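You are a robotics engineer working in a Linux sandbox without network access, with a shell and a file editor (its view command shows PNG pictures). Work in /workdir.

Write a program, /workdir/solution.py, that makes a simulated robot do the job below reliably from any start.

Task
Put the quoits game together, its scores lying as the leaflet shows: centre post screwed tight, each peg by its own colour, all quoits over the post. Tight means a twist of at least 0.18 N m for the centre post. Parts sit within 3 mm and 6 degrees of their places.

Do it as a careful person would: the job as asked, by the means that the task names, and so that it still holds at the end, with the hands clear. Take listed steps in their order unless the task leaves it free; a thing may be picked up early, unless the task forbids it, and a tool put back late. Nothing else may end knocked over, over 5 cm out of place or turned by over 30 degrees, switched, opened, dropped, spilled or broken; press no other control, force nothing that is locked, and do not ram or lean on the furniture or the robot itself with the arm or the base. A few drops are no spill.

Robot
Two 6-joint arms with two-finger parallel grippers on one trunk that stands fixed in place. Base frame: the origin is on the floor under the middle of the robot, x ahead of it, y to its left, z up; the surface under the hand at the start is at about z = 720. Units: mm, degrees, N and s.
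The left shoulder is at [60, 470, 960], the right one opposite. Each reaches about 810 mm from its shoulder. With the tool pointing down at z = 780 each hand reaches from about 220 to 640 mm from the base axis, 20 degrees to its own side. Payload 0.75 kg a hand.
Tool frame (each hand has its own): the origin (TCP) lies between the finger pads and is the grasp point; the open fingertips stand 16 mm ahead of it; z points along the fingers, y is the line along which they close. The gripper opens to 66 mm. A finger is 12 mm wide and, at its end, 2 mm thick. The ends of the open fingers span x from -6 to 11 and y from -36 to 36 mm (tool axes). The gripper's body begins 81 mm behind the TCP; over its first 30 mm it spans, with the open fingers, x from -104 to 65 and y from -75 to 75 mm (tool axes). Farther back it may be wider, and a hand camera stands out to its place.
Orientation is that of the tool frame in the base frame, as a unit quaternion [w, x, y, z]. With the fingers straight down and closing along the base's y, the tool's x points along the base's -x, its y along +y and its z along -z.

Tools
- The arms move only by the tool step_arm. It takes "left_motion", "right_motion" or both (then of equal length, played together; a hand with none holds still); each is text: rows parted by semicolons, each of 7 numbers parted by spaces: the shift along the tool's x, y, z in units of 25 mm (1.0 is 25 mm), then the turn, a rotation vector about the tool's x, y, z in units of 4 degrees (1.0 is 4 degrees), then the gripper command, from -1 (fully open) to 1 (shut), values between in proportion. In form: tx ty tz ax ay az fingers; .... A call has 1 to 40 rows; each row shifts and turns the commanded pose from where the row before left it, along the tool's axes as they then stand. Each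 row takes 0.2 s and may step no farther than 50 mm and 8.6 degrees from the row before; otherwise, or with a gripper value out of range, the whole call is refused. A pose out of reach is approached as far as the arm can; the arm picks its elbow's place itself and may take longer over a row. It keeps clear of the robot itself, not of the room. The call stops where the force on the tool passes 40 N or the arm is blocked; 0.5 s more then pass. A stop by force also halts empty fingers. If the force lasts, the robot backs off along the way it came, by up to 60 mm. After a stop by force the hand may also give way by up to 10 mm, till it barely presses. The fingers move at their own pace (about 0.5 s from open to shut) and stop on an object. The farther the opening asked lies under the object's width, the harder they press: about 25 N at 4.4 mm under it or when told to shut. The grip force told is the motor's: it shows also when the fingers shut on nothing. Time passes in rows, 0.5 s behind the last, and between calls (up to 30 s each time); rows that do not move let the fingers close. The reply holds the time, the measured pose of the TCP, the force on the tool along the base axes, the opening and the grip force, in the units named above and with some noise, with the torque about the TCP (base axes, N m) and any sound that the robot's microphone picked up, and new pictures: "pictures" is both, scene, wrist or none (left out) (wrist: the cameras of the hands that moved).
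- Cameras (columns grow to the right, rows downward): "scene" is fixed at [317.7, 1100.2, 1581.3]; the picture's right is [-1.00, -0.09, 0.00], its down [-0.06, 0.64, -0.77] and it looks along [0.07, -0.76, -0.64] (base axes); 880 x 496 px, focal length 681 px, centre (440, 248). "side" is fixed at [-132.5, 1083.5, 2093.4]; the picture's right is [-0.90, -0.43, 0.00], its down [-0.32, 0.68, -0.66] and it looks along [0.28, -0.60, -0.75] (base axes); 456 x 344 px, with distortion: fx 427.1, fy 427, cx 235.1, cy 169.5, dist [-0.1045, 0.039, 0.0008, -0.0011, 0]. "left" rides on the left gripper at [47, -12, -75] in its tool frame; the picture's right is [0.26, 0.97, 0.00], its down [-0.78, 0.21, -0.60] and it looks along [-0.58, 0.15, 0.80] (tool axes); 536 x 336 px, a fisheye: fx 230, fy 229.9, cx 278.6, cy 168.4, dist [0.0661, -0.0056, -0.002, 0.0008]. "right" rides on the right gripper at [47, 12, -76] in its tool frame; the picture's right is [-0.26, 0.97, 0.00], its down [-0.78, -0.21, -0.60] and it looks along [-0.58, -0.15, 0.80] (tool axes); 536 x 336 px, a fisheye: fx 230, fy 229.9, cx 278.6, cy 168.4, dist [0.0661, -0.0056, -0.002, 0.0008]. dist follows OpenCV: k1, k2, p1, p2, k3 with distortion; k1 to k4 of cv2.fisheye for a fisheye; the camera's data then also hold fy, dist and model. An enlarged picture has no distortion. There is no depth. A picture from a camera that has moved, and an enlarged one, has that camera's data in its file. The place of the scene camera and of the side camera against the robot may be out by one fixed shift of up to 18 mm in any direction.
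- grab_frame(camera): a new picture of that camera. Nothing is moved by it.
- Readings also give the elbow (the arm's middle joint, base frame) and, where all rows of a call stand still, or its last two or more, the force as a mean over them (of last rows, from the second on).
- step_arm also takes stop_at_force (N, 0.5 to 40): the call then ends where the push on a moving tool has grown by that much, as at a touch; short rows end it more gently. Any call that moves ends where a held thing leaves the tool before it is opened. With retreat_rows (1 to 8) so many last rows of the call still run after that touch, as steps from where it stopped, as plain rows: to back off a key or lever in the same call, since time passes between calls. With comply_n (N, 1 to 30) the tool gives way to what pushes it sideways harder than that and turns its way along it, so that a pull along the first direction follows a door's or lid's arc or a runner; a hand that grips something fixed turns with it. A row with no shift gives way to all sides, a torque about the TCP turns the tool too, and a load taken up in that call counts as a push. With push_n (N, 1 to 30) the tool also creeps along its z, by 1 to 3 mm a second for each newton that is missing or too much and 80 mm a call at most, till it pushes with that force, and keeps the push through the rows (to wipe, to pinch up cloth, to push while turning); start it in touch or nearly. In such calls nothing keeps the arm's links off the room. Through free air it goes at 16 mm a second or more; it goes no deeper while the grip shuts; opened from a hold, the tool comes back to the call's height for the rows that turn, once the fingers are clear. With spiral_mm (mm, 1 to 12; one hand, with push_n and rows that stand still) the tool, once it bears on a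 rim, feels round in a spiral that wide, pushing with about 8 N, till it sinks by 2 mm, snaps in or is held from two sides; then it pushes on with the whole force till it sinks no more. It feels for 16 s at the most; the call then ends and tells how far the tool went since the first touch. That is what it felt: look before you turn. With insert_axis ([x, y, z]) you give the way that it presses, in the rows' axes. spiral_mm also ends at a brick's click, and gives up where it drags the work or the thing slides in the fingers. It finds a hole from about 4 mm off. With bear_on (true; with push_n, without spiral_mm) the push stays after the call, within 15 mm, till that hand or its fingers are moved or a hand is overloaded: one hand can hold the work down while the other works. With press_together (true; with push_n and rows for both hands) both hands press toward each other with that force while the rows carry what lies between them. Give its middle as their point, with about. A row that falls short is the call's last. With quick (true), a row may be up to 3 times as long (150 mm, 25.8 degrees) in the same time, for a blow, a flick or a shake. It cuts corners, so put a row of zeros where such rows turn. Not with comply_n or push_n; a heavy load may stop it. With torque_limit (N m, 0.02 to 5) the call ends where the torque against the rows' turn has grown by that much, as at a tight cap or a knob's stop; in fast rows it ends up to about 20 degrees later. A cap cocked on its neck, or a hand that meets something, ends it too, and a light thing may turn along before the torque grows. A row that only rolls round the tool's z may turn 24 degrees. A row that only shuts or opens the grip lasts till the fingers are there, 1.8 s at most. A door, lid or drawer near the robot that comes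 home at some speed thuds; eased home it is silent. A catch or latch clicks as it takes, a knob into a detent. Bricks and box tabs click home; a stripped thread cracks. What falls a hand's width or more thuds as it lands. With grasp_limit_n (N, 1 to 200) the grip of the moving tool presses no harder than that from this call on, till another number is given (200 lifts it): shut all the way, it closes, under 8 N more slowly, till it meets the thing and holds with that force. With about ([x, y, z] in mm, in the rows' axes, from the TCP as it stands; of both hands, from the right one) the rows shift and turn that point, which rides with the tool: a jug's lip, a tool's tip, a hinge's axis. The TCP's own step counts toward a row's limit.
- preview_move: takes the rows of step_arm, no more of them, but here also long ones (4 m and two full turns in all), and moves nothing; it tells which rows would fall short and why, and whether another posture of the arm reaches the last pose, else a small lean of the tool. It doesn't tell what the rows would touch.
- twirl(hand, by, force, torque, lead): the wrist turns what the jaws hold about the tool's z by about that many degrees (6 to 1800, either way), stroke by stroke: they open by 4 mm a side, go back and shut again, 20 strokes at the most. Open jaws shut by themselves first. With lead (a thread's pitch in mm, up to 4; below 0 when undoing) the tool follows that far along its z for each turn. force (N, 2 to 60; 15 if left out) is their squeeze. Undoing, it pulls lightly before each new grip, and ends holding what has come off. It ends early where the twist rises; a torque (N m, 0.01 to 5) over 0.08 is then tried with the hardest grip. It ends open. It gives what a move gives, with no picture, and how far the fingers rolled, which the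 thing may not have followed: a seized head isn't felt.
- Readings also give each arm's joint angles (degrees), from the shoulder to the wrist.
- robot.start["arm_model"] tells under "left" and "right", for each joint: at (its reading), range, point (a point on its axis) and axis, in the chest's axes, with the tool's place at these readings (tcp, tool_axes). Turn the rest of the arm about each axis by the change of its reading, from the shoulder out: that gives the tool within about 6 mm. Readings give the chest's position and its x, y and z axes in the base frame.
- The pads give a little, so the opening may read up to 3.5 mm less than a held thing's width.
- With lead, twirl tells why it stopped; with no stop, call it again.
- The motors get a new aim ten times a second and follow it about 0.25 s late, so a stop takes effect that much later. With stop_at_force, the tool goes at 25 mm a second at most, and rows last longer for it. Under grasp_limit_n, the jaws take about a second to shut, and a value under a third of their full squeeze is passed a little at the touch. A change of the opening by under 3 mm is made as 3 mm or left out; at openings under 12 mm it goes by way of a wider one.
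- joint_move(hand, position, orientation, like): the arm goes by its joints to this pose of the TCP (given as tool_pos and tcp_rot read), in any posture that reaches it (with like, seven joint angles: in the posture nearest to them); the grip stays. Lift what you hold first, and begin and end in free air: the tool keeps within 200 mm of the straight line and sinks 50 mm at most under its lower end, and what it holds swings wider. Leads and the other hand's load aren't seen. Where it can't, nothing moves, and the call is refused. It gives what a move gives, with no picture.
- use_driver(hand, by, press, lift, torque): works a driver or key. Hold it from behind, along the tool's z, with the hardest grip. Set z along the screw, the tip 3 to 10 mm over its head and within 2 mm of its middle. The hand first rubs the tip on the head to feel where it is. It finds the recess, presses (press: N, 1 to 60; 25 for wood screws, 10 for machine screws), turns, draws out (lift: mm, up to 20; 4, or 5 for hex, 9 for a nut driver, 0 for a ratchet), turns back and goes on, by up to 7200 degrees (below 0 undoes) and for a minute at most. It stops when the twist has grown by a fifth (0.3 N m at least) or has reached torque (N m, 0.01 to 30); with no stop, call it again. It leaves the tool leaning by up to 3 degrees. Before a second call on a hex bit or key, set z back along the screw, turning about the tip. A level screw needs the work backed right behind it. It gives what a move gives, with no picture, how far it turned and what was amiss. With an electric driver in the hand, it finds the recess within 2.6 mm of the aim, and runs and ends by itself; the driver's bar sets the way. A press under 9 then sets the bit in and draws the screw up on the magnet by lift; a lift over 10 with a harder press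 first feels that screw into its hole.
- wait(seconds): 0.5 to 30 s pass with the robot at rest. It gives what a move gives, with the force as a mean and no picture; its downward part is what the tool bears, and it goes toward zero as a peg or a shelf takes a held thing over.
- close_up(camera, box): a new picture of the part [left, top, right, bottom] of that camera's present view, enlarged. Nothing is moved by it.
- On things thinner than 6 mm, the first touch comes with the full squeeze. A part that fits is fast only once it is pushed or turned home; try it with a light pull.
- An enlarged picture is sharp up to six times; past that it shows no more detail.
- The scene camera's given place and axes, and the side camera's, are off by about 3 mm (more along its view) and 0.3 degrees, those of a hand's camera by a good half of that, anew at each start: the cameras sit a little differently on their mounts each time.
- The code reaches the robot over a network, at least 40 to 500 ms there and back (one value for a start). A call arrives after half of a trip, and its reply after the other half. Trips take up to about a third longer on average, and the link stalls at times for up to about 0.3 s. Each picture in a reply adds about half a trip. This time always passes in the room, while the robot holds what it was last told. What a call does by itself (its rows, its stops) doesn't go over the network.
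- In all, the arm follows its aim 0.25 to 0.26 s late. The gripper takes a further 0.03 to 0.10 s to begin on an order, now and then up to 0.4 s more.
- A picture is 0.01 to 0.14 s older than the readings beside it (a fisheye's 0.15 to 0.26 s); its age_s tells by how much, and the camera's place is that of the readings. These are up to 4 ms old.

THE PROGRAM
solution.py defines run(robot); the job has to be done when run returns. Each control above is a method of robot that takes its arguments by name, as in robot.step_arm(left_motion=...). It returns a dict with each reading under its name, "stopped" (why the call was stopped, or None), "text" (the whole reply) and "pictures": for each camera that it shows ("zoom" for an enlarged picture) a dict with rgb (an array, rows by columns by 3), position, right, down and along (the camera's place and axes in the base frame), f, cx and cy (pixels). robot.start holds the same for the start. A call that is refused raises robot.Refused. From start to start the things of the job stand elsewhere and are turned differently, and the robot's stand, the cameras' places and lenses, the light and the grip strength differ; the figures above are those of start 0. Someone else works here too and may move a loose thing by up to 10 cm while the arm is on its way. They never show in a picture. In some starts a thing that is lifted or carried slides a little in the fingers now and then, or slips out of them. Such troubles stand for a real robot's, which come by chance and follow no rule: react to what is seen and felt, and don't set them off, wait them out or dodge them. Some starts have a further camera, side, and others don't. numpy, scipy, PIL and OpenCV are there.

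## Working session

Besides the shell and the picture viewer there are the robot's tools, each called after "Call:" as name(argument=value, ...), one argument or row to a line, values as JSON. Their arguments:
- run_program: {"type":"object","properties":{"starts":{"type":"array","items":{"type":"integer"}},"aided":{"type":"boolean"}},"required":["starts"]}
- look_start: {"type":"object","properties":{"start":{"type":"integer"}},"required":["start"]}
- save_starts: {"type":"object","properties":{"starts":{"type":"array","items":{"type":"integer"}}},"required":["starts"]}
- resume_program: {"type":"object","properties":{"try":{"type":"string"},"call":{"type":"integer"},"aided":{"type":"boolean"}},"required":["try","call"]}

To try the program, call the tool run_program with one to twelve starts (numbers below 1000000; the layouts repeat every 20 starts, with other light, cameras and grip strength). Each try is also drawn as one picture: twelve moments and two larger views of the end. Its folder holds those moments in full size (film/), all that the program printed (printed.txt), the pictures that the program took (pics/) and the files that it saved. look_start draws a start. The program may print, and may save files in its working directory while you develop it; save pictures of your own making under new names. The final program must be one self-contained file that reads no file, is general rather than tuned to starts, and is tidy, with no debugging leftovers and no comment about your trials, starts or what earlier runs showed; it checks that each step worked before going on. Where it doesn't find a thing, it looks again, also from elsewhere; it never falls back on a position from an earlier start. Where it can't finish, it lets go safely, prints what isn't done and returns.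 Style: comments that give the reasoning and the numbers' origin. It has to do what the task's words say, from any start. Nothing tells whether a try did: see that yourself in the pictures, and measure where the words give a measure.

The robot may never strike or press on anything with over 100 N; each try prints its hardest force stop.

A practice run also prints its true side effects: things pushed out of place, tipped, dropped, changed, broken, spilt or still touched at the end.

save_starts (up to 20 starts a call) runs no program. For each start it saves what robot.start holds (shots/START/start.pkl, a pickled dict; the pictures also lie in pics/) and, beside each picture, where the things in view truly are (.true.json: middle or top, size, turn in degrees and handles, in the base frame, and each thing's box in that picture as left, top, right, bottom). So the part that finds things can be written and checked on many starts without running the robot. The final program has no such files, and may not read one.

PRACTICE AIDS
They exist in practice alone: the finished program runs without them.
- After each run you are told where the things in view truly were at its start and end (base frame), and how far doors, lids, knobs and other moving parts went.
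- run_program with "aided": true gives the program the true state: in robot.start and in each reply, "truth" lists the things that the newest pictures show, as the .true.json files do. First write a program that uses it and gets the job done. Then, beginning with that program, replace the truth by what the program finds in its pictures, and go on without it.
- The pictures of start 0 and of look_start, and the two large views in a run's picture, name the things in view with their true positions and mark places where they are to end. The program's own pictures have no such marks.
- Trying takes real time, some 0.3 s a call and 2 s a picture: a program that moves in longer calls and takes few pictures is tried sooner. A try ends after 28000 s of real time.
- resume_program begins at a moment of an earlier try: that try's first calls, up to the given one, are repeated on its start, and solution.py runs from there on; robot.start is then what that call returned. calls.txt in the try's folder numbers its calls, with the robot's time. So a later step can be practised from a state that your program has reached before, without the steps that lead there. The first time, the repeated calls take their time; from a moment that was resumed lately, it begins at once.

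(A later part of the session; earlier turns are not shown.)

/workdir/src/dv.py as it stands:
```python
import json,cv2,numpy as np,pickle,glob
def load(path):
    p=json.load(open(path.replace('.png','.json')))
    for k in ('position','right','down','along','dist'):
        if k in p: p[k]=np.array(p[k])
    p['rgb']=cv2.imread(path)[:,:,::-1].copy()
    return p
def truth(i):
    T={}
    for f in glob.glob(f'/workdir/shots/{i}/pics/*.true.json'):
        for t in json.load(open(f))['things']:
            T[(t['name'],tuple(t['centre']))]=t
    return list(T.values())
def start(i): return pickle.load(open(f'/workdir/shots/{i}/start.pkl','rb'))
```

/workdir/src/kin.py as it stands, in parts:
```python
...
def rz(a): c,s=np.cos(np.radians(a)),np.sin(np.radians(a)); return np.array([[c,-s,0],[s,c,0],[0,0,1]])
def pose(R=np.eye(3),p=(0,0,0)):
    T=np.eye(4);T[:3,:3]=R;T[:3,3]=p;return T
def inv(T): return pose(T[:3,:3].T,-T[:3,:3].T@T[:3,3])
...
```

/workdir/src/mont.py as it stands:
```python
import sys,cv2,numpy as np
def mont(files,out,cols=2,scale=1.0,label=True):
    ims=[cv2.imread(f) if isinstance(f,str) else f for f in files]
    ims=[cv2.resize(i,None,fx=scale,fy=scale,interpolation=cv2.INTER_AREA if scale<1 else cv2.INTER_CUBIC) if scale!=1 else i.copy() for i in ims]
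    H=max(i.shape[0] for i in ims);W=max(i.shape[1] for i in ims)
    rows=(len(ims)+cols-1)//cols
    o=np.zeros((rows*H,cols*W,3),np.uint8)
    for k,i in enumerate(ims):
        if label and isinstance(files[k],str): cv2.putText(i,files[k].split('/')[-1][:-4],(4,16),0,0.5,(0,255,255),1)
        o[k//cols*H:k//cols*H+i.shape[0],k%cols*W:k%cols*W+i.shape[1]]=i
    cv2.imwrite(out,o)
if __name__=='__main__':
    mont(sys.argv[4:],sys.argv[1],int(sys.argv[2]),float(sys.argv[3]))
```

Call:
run_program(
  starts=[0,5],
  aided=true,
)

```text
start 0: the program ran to its end; ended at 117 s after 65 calls; force stops 0; side effects: none; picture: runs/004_start0/film.png
truly, at the start (base frame, mm): lower cross bar middle [369.0, 209.0, 739.0], turned 39.0 degrees; upper cross bar middle [477.0, -68.0, 732.0], turned 92.0 degrees; red quoit peg middle [531.0, 349.0, 772.0], turned -91.0 degrees; blue quoit peg middle [532.0, 453.0, 772.0], turned -91.0 degrees; green quoit peg middle [530.0, 297.0, 772.0], turned -91.0 degrees; yellow quoit peg middle [531.0, 401.0, 772.0], turned -91.0 degrees; rope quoit middle [300.0, -295.0, 727.0], turned -121.0 degrees; rope quoit middle [420.0, -275.0, 727.0], turned -90.0 degrees; rope quoit middle [560.0, -363.0, 727.0], turned 111.0 degrees; centre post middle [328.0, 406.0, 733.0], turned 123.0 degrees
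truly, at the end (base frame, mm): lower cross bar middle [369.0, 209.0, 739.0], turned 39.0 degrees; upper cross bar middle [477.0, -68.0, 732.0], turned 92.0 degrees; red quoit peg middle [531.0, 349.0, 772.0], turned -91.0 degrees; blue quoit peg middle [532.0, 453.0, 772.0], turned -91.0 degrees; green quoit peg middle [530.0, 297.0, 772.0], turned -91.0 degrees; yellow quoit peg middle [531.0, 401.0, 772.0], turned -91.0 degrees; rope quoit middle [300.0, -295.0, 727.0], turned -121.0 degrees; rope quoit middle [420.0, -275.0, 727.0], turned -90.0 degrees; rope quoit middle [560.0, -363.0, 727.0], turned 111.0 degrees; centre post middle [328.0, 406.0, 733.0], turned 123.0 degrees; leaflet middle [765.0, 44.0, 853.0], turned -103.0 degrees
0 [-1.2  -2.32 -2.54] [ 0.13  0.44 -0.15  0.45 -0.19  0.08]
1 [0.05 1.13 3.98] [-0.12 -0.59  0.08 -0.01  0.25 -0.18]
2 [ 0.54 -0.97  4.03] [ 0.03 -0.43 -0.09  0.03  0.01  0.19]
3 [-0.45  0.47  2.47] [-0.07 -0.41  0.13  0.15  0.19 -0.19]
0 [ 4.36 -0.74  8.  ] [-0.14 -0.85 -0.42 -0.36  0.   -0.4 ]
1 [1.78 1.07 1.18] [-0.23 -0.09 -0.1  -0.04 -0.03 -0.09]
2 [0.71 0.48 1.45] [-0.21 -0.2  -0.03  0.17  0.09 -0.41]
3 [1.15 0.09 1.96] [-0.16 -0.24 -0.05  0.15 -0.05  0.05]
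0 [ 0.53 -2.65 -0.54] [ 0.2   0.31 -0.4   0.04 -0.07  0.36]
1 [0.52 1.18 1.42] [-0.23 -0.22  0.08  0.18  0.11 -0.02]
2 [-0.95  0.33  3.25] [-0.03 -0.61  0.39  0.21 -0.07 -0.11]
3 [1.13 1.08 4.78] [-0.12 -0.66  0.11 -0.21  0.18  0.03]
0 [-3.62  0.04  4.22] [ 0.26 -0.99  0.62  0.26  0.15  0.11]
1 [1.01 2.21 1.76] [-0.33 -0.31  0.16  0.1   0.07 -0.34]
2 [1.04 0.75 2.39] [-0.15 -0.25 -0.18 -0.08  0.33 -0.16]
3 [2.21 1.57 2.5 ] [-0.28 -0.2  -0.24 -0.16  0.22 -0.22]
0 [-1.97 -0.21  4.45] [ 0.2  -0.79  0.22 -0.01  0.41  0.19]
1 [2.11 0.39 1.59] [-0.27  0.01 -0.34  0.16  0.15 -0.45]
2 [1.87 1.04 1.48] [-0.48 -0.2  -0.11  0.26 -0.01 -0.51]
3 [1.46 0.09 1.75] [-0.14 -0.01 -0.36  0.06  0.27 -0.32]
0 [-3.61  2.02 -4.2 ] [ 0.05  0.19  0.65 -0.03 -0.12 -0.58]
1 [2.   1.06 2.18] [-0.33 -0.12 -0.25  0.19  0.21 -0.34]
2 [ 1.12 -1.38  4.87] [-0.06 -0.45 -0.25  0.22  0.06 -0.51]
3 [1.61 1.06 1.63] [-0.33 -0.22 -0.08  0.07  0.14 -0.53]
0 [4.01 0.87 0.43] [-0.38  0.38 -0.75 -0.06  0.33 -0.82]
1 [-0.01  1.45  5.04] [-0.27 -0.9   0.36  0.35  0.15 -0.4 ]
2 [1.07 0.36 2.55] [-0.16 -0.33 -0.02  0.09  0.03 -0.35]
3 [1.75 2.19 3.21] [-0.34 -0.4  -0.18 -0.25  0.48 -0.09]
0 [ 1.33 -2.14  1.02] [-0.01  0.41 -0.92  0.25  0.65 -0.02]
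1 [0.67 2.85 5.34] [-0.33 -0.81  0.19 -0.01  0.36 -0.54]
2 [-42.74  15.91 -15.  ] [   3.94   -3.74    9.46   -3.22   -3.41 -254.81]
3 [-37.52  41.47 -28.93] [  -1.5    -4.35   13.77    1.03   -7.89 -124.97]

start 5: the program ran to its end; ended at 113 s after 65 calls; force stops 0; side effects: none; picture: runs/004_start5/film.png
truly, at the start (base frame, mm): lower cross bar middle [436.0, 135.0, 739.0], turned 2.0 degrees; upper cross bar middle [241.0, -92.0, 732.0], turned -90.0 degrees; red quoit peg middle [487.0, 319.0, 772.0], turned -88.0 degrees; blue quoit peg middle [484.0, 423.0, 772.0], turned -88.0 degrees; green quoit peg middle [489.0, 267.0, 772.0], turned -88.0 degrees; yellow quoit peg middle [485.0, 371.0, 772.0], turned -88.0 degrees; rope quoit middle [397.0, -21.0, 727.0], turned 23.0 degrees; rope quoit middle [473.0, -163.0, 727.0], turned -86.0 degrees; rope quoit middle [579.0, -313.0, 727.0], turned 165.0 degrees; centre post middle [344.0, 348.0, 733.0], turned -171.0 degrees
truly, at the end (base frame, mm): lower cross bar middle [436.0, 135.0, 739.0], turned 2.0 degrees; upper cross bar middle [241.0, -92.0, 732.0], turned -90.0 degrees; red quoit peg middle [487.0, 319.0, 772.0], turned -88.0 degrees; blue quoit peg middle [484.0, 423.0, 772.0], turned -88.0 degrees; green quoit peg middle [489.0, 267.0, 772.0], turned -88.0 degrees; yellow quoit peg middle [485.0, 371.0, 772.0], turned -88.0 degrees; rope quoit middle [397.0, -21.0, 727.0], turned 23.0 degrees; rope quoit middle [473.0, -163.0, 727.0], turned -86.0 degrees; rope quoit middle [579.0, -313.0, 727.0], turned 165.0 degrees; centre post middle [344.0, 348.0, 733.0], turned -171.0 degrees; leaflet middle [756.0, 21.0, 853.0], turned -79.0 degrees
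0 [-1.2  -5.22  1.86] [ 0.18  0.27 -0.85  0.8   0.1  -0.01]
1 [0.95 0.23 9.78] [-0.14 -1.33  0.46  0.14 -0.32 -0.08]
2 [-1.26 -0.07  6.43] [-0.06 -1.21  1.1   0.43 -0.43 -0.26]
3 [ 0.35 -1.03  9.07] [-0.1  -1.08  0.21  0.5  -0.   -0.15]
0 [ 3.46 -0.14 11.2 ] [-0.23 -1.27  0.02 -0.02 -0.24 -0.51]
1 [0.68 1.17 2.18] [-0.2  -0.47  0.43  0.17 -0.34 -0.02]
2 [-0.09 -0.12  3.25] [-0.05 -0.46  0.11  0.16  0.03 -0.1 ]
3 [-0.55  0.99  3.76] [-0.1  -0.56  0.26  0.12  0.19 -0.11]
0 [-1.67 -2.75 -0.04] [ 0.14 -0.03  0.07  0.56 -0.27  0.16]
1 [0.52 0.78 1.72] [-0.26 -0.54  0.71  0.48 -0.57 -0.21]
2 [-1.75 -0.97  4.45] [ 0.1  -1.19  1.44  0.27 -0.89 -0.06]
3 [-0.27 -0.82 11.18] [-0.04 -1.48  0.61  0.35 -0.02 -0.26]
0 [-4.42 -1.86  8.62] [ 0.34 -1.51  0.9   0.48 -0.05  0.43]
1 [ 0.21 -0.19  2.76] [-0.12 -0.54  0.48  0.35 -0.42  0.06]
2 [ 1.54 -0.35  3.99] [-0.12 -0.47 -0.03  0.11 -0.14 -0.22]
3 [-0.89 -0.13  2.5 ] [-0.   -0.5   0.4   0.2  -0.18 -0.11]
0 [-3.47 -1.91  8.35] [ 0.35 -1.43  0.8   0.2  -0.13  0.37]
1 [-0.59  0.99  4.59] [-0.19 -1.03  1.1   0.45 -0.44 -0.22]
2 [-0.93  0.14  2.08] [-0.12 -0.34  0.04  0.5   0.17 -0.53]
3 [0.26 1.29 5.15] [-0.21 -0.54 -0.06  0.2   0.43 -0.32]
0 [-3.51 -1.38  7.  ] [ 0.32 -1.22  0.76  0.11  0.05 -0.37]
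1 [-0.1   1.26  3.68] [-0.21 -1.06  1.36  0.37 -0.58 -0.26]
2 [-0.48 -1.08 13.27] [-0.05 -1.67  0.63  0.47 -0.15 -0.34]
3 [ 0.51 -0.14  6.33] [-0.24 -1.    0.34  0.56 -0.13 -0.58]
0 [2.71 2.47 1.03] [-0.43 -0.19  0.14  0.14 -0.25 -0.78]
1 [ 0.99 -0.45 10.04] [-0.25 -1.43  0.61  0.56 -0.41 -0.29]
2 [-0.23  0.06  4.65] [-0.1  -0.83  0.61  0.3  -0.38 -0.34]
3 [1.25 0.49 6.61] [-0.3  -0.9   0.22  0.52 -0.1  -0.84]
0 [-1.77 -3.14  1.22] [ 0.22 -0.06 -0.11  0.39 -0.07  0.02]
1 [ 0.97  1.95 11.14] [-0.35 -1.65  0.87  0.34 -0.32 -0.37]
2 [-45.94  14.01 -10.2 ] [   3.39   -6.24   13.31   -2.27   -5.69 -254.85]
3 [-40.62  39.97 -24.13] [  -1.05   -7.53   18.54    1.98  -10.19 -123.06]
```

```bash
cd /workdir; ls runs; for d in runs/00[45]*; do sort -s -k1,1 $d/printed.txt; done
```

```text
002_start2
003_start2
004_start0
004_start5
0 [-1.2  -2.32 -2.54] [ 0.13  0.44 -0.15  0.45 -0.19  0.08]
0 [ 4.36 -0.74  8.  ] [-0.14 -0.85 -0.42 -0.36  0.   -0.4 ]
0 [ 0.53 -2.65 -0.54] [ 0.2   0.31 -0.4   0.04 -0.07  0.36]
0 [-3.62  0.04  4.22] [ 0.26 -0.99  0.62  0.26  0.15  0.11]
0 [-1.97 -0.21  4.45] [ 0.2  -0.79  0.22 -0.01  0.41  0.19]
0 [-3.61  2.02 -4.2 ] [ 0.05  0.19  0.65 -0.03 -0.12 -0.58]
0 [4.01 0.87 0.43] [-0.38  0.38 -0.75 -0.06  0.33 -0.82]
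0 [ 1.33 -2.14  1.02] [-0.01  0.41 -0.92  0.25  0.65 -0.02]
1 [0.05 1.13 3.98] [-0.12 -0.59  0.08 -0.01  0.25 -0.18]
1 [1.78 1.07 1.18] [-0.23 -0.09 -0.1  -0.04 -0.03 -0.09]
1 [0.52 1.18 1.42] [-0.23 -0.22  0.08  0.18  0.11 -0.02]
1 [1.01 2.21 1.76] [-0.33 -0.31  0.16  0.1   0.07 -0.34]
1 [2.11 0.39 1.59] [-0.27  0.01 -0.34  0.16  0.15 -0.45]
1 [2.   1.06 2.18] [-0.33 -0.12 -0.25  0.19  0.21 -0.34]
1 [-0.01  1.45  5.04] [-0.27 -0.9   0.36  0.35  0.15 -0.4 ]
1 [0.67 2.85 5.34] [-0.33 -0.81  0.19 -0.01  0.36 -0.54]
2 [ 0.54 -0.97  4.03] [ 0.03 -0.43 -0.09  0.03  0.01  0.19]
2 [0.71 0.48 1.45] [-0.21 -0.2  -0.03  0.17  0.09 -0.41]
2 [-0.95  0.33  3.25] [-0.03 -0.61  0.39  0.21 -0.07 -0.11]
2 [1.04 0.75 2.39] [-0.15 -0.25 -0.18 -0.08  0.33 -0.16]
2 [1.87 1.04 1.48] [-0.48 -0.2  -0.11  0.26 -0.01 -0.51]
2 [ 1.12 -1.38  4.87] [-0.06 -0.45 -0.25  0.22  0.06 -0.51]
2 [1.07 0.36 2.55] [-0.16 -0.33 -0.02  0.09  0.03 -0.35]
2 [-42.74  15.91 -15.  ] [   3.94   -3.74    9.46   -3.22   -3.41 -254.81]
3 [-0.45  0.47  2.47] [-0.07 -0.41  0.13  0.15  0.19 -0.19]
3 [1.15 0.09 1.96] [-0.16 -0.24 -0.05  0.15 -0.05  0.05]
3 [1.13 1.08 4.78] [-0.12 -0.66  0.11 -0.21  0.18  0.03]
3 [2.21 1.57 2.5 ] [-0.28 -0.2  -0.24 -0.16  0.22 -0.22]
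3 [1.46 0.09 1.75] [-0.14 -0.01 -0.36  0.06  0.27 -0.32]
3 [1.61 1.06 1.63] [-0.33 -0.22 -0.08  0.07  0.14 -0.53]
3 [1.75 2.19 3.21] [-0.34 -0.4  -0.18 -0.25  0.48 -0.09]
3 [-37.52  41.47 -28.93] [  -1.5    -4.35   13.77    1.03   -7.89 -124.97]
0 [-1.2  -5.22  1.86] [ 0.18  0.27 -0.85  0.8   0.1  -0.01]
0 [ 3.46 -0.14 11.2 ] [-0.23 -1.27  0.02 -0.02 -0.24 -0.51]
0 [-1.67 -2.75 -0.04] [ 0.14 -0.03  0.07  0.56 -0.27  0.16]
0 [-4.42 -1.86  8.62] [ 0.34 -1.51  0.9   0.48 -0.05  0.43]
0 [-3.47 -1.91  8.35] [ 0.35 -1.43  0.8   0.2  -0.13  0.37]
0 [-3.51 -1.38  7.  ] [ 0.32 -1.22  0.76  0.11  0.05 -0.37]
0 [2.71 2.47 1.03] [-0.43 -0.19  0.14  0.14 -0.25 -0.78]
0 [-1.77 -3.14  1.22] [ 0.22 -0.06 -0.11  0.39 -0.07  0.02]
1 [0.95 0.23 9.78] [-0.14 -1.33  0.46  0.14 -0.32 -0.08]
1 [0.68 1.17 2.18] [-0.2  -0.47  0.43  0.17 -0.34 -0.02]
1 [0.52 0.78 1.72] [-0.26 -0.54  0.71  0.48 -0.57 -0.21]
1 [ 0.21 -0.19  2.76] [-0.12 -0.54  0.48  0.35 -0.42  0.06]
1 [-0.59  0.99  4.59] [-0.19 -1.03  1.1   0.45 -0.44 -0.22]
1 [-0.1   1.26  3.68] [-0.21 -1.06  1.36  0.37 -0.58 -0.26]
1 [ 0.99 -0.45 10.04] [-0.25 -1.43  0.61  0.56 -0.41 -0.29]
1 [ 0.97  1.95 11.14] [-0.35 -1.65  0.87  0.34 -0.32 -0.37]
2 [-1.26 -0.07  6.43] [-0.06 -1.21  1.1   0.43 -0.43 -0.26]
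2 [-0.09 -0.12  3.25] [-0.05 -0.46  0.11  0.16  0.03 -0.1 ]
2 [-1.75 -0.97  4.45] [ 0.1  -1.19  1.44  0.27 -0.89 -0.06]
2 [ 1.54 -0.35  3.99] [-0.12 -0.47 -0.03  0.11 -0.14 -0.22]
2 [-0.93  0.14  2.08] [-0.12 -0.34  0.04  0.5   0.17 -0.53]
2 [-0.48 -1.08 13.27] [-0.05 -1.67  0.63  0.47 -0.15 -0.34]
2 [-0.23  0.06  4.65] [-0.1  -0.83  0.61  0.3  -0.38 -0.34]
2 [-45.94  14.01 -10.2 ] [   3.39   -6.24   13.31   -2.27   -5.69 -254.85]
3 [ 0.35 -1.03  9.07] [-0.1  -1.08  0.21  0.5  -0.   -0.15]
3 [-0.55  0.99  3.76] [-0.1  -0.56  0.26  0.12  0.19 -0.11]
3 [-0.27 -0.82 11.18] [-0.04 -1.48  0.61  0.35 -0.02 -0.26]
3 [-0.89 -0.13  2.5 ] [-0.   -0.5   0.4   0.2  -0.18 -0.11]
3 [0.26 1.29 5.15] [-0.21 -0.54 -0.06  0.2   0.43 -0.32]
3 [ 0.51 -0.14  6.33] [-0.24 -1.    0.34  0.56 -0.13 -0.58]
3 [1.25 0.49 6.61] [-0.3  -0.9   0.22  0.52 -0.1  -0.84]
3 [-40.62  39.97 -24.13] [  -1.05   -7.53   18.54    1.98  -10.19 -123.06]
```

```bash
cd /workdir; f=(runs/004_start0/pics/*_left.png); g=(runs/004_start5/pics/*_left.png); python3 src/mont.py v/a.png 3 1 ${f[@]:1:6} ${g[@]:1:6}
```

```text
(no output)
```

View /workdir/v/a.png

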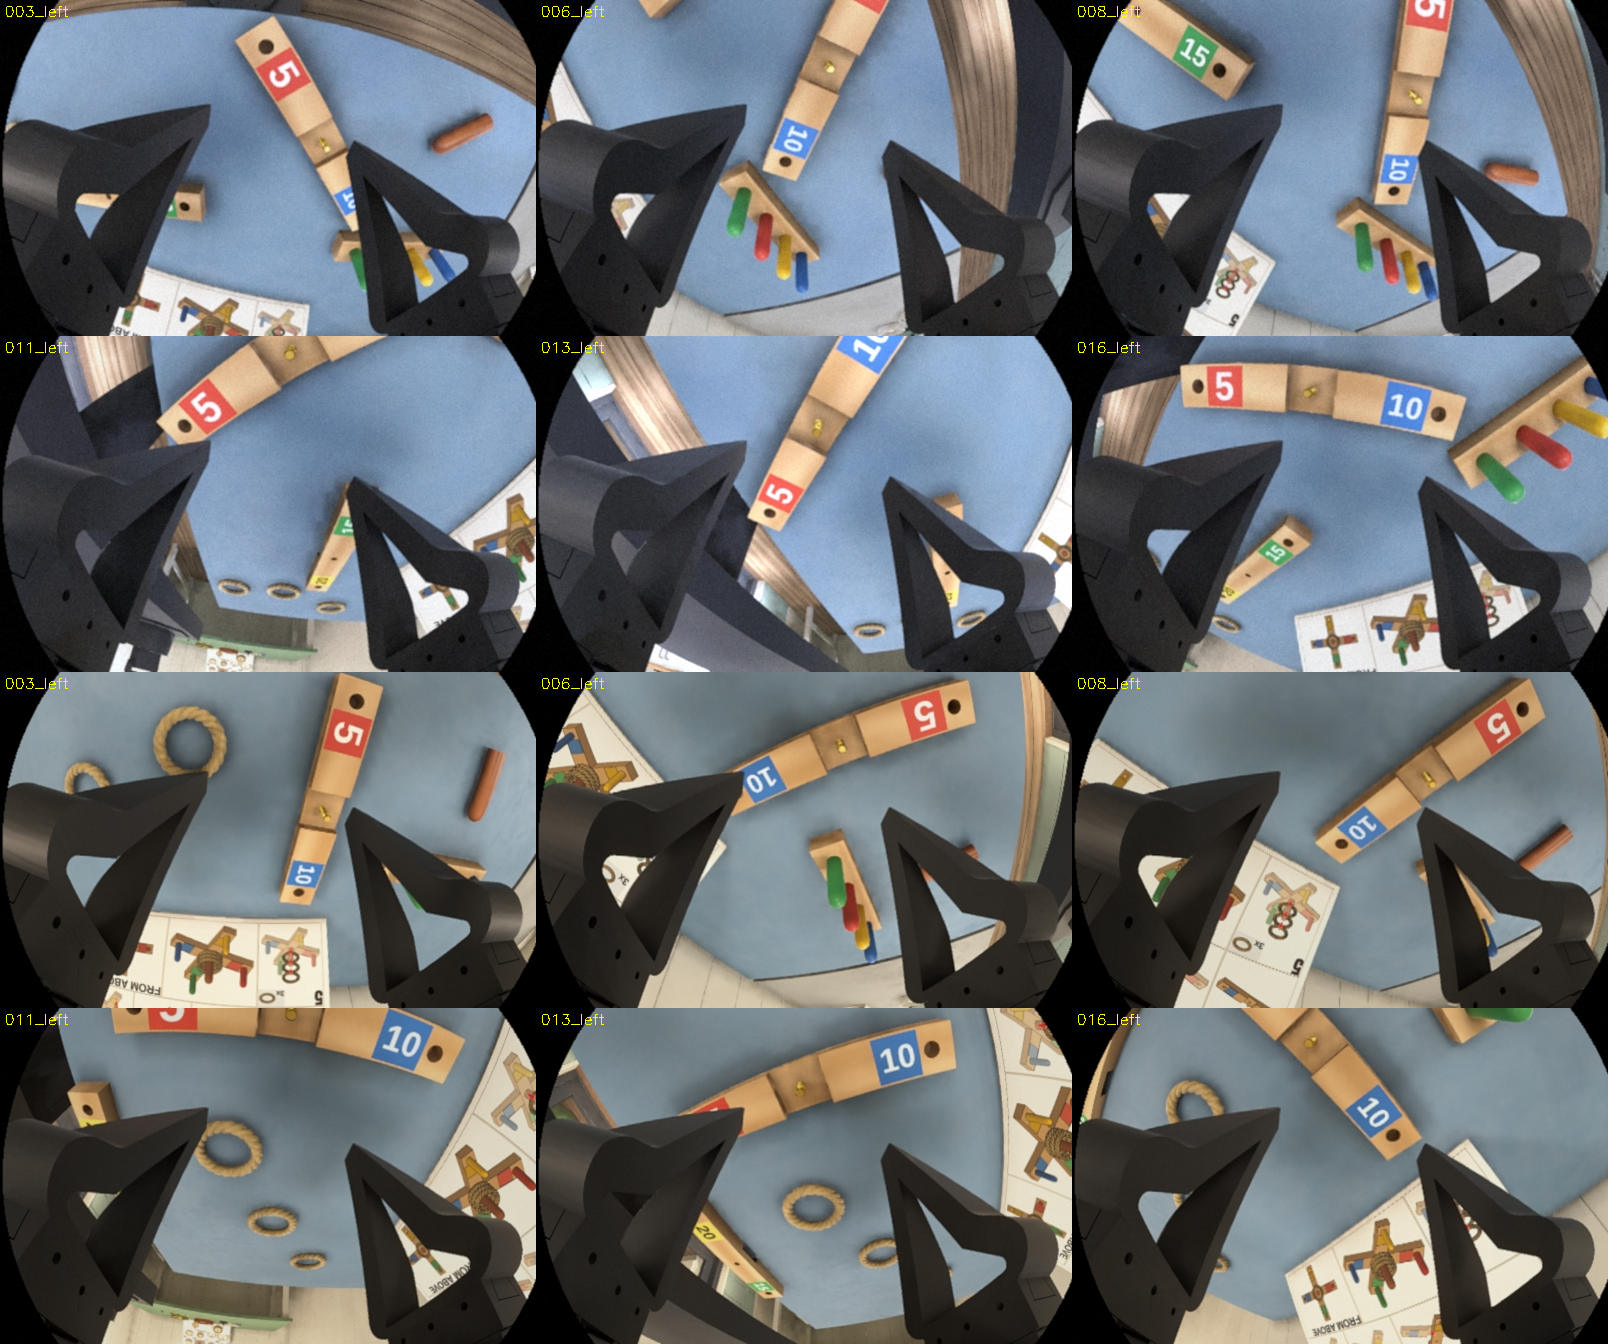

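```bash
cd /workdir; cat > src/cam.py <<'EOF'
from kin import *
import cv2
class View:
    def __init__(s,pic):
        U,_,V=np.linalg.svd(np.column_stack([pic['right'],pic['down'],pic['along']]))
        s.T=pose(U@V,pic['position']); s.rgb=pic['rgb']
        s.f=np.array([pic['f'],pic.get('fy',pic['f'])]); s.c=np.array([pic['cx'],pic['cy']])-.5
        s.model=pic.get('model'); s.k=pic.get('dist')
    def project(s,P):
        x,y,z=P[...,0],P[...,1],P[...,2]
        if s.model=='fisheye':
            r=np.hypot(x,y)+1e-9; t=np.arctan2(r,z); t2=np.minimum(t*t,2.5); k=s.k
            g=t*(1+t2*(k[0]+t2*(k[1]+t2*(k[2]+t2*k[3]))))/r
        else: g=1/np.maximum(z,1e-3)
        return P[...,:2]*g[...,None]*s.f+s.c
def apply(T,P): return np.asarray(P)@T[:3,:3].T+T[:3,3]
EOF
cat > /tmp/r.py <<'EOF'
import sys; sys.path.insert(0,'/workdir/src')
from dv import *; from cam import *
np.set_printoptions(precision=2,suppress=True,linewidth=220)
rows={}
for i in range(20):
    v=View(start(i)['pictures']['scene']); C=inv(v.T); S={}
    def samp(n,P):
        uv=np.round(v.project(apply(C,P))).astype(int); uv=uv[(uv>=0).all(1)&(uv[:,0]<880)&(uv[:,1]<496)]
        c=v.rgb[uv[:,1],uv[:,0]].astype(float); c=c[(c.max(1)>75)]
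        if len(c): S.setdefault(n,[]).append(c)
    for t in truth(i):
        T=pose(rz(t['yaw']),t['centre'][:2]+[720]); n=t['name']
        if 'bar' in n:
            samp('wood',apply(T,[(x,y,24) for x in(-50,-40,40,50) for y in(-8,0,8)]))
            for sg,c in zip((-1,1),('red','blue') if 'lower' in n else ('yellow','green')):
                samp(c,apply(T,[(sg*x,y,24) for x in(72,86,100) for y in(-15,15)]))
            samp('table',apply(T,[(x,y,0) for x in(-50,0,50) for y in(-70,70)]))
        if 'peg' in n: samp(n.split()[0]+'peg',apply(T,[(0,0,z) for z in range(60,90,5)]))
        if 'post' in n: samp('post',apply(T,[(x,y,13) for x in(-5,0,5) for y in(-5,0,5)]))
        if 'rope' in n: samp('rope',apply(T,[(34*np.cos(a),34*np.sin(a),7) for a in range(30)]))
    for n,c in S.items():
        m=np.median(np.vstack(c),0)+4; rows.setdefault(n,[]).append([np.log(m[0]/m[1]),np.log(m[2]/m[1]),np.log(m.mean()),i])
tb={int(r[3]):np.array(r[:3]) for r in rows['table']}
for n,r in rows.items():
    r=np.array(r); d=r[:,:3]-np.array([tb[int(i)] for i in r[:,3]])
    print(n.ljust(10),np.median(r[:,:3],0),np.percentile(r[:,:3],[5,95],0).T.ravel(),'rel',np.median(d,0),np.percentile(d,[5,95],0).T.ravel())
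EOF
python3 /tmp/r.py
```

```text
wood       [ 0.26 -0.39  5.03] [ 0.18  0.32 -0.45 -0.31  4.85  5.14] rel [ 0.38 -0.48  0.19] [ 0.28  0.43 -0.52 -0.37  0.08  0.28]
red        [ 0.5  -0.29  4.82] [ 0.26  1.01 -0.38 -0.06  4.45  5.12] rel [ 0.6  -0.35 -0.07] [ 0.39  1.14 -0.45 -0.1  -0.33  0.3 ]
blue       [0.01 0.04 4.77] [-0.44  0.24 -0.19  0.4   4.52  5.14] rel [ 0.08 -0.05 -0.07] [-0.31  0.37 -0.29  0.3  -0.28  0.35]
table      [-0.13  0.08  4.84] [-0.18 -0.05 -0.02  0.15  4.65  5.  ] rel [0. 0. 0.] [0. 0. 0. 0. 0. 0.]
yellow     [ 0.23 -0.63  4.88] [ 0.05  0.3  -0.93 -0.04  4.52  5.23] rel [ 0.36 -0.67  0.1 ] [ 0.19  0.42 -1.05 -0.1  -0.38  0.37]
green      [-0.02 -0.44  4.73] [-0.44  0.14 -0.66  0.    4.47  5.16] rel [ 0.08 -0.47 -0.1 ] [-0.31  0.32 -0.76 -0.1  -0.33  0.18]
redpeg     [ 1.   -0.22  4.43] [ 0.24  1.13 -0.36 -0.07  4.19  4.96] rel [ 1.13 -0.32 -0.37] [ 0.39  1.25 -0.42 -0.05 -0.68  0.07]
bluepeg    [-0.46  0.43  4.54] [-0.64  0.24 -0.35  0.5   4.34  4.94] rel [-0.35  0.35 -0.27] [-0.49  0.38 -0.41  0.47 -0.5   0.03]
greenpeg   [-0.61 -0.56  4.39] [-0.77 -0.12 -0.65  0.01  4.14  4.86] rel [-0.49 -0.62 -0.48] [-0.59 -0.01 -0.74 -0.06 -0.74  0.02]
yellowpeg  [ 0.27 -1.13  4.77] [ 0.17  0.34 -1.45 -0.45  4.57  5.15] rel [ 0.39 -1.21 -0.03] [ 0.22  0.46 -1.55 -0.51 -0.25  0.31]
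rope       [ 0.09 -0.13  4.62] [-0.09  0.22 -0.38  0.03  4.5   4.88] rel [ 0.23 -0.23 -0.19] [ 0.03  0.35 -0.47 -0.02 -0.38  0.01]
post       [ 0.51 -0.37  4.56] [-0.08  0.58 -0.52  0.03  4.33  4.77] rel [ 0.63 -0.4  -0.24] [ 0.01  0.71 -0.63 -0.03 -0.6  -0.1 ]
```

```bash
cd /workdir; cat > /tmp/r.py <<'EOF'
import sys; sys.path.insert(0,'/workdir/src')
from dv import *; from mont import mont
ims=[]
for i in range(20):
    s=start(i)
    ims.append(s['pictures']['left' if i!=9 else 'right']['rgb'][:,:,::-1])
mont(ims,'v/a.png',4,0.8)
EOF
python3 /tmp/r.py
```

```text
(no output)
```

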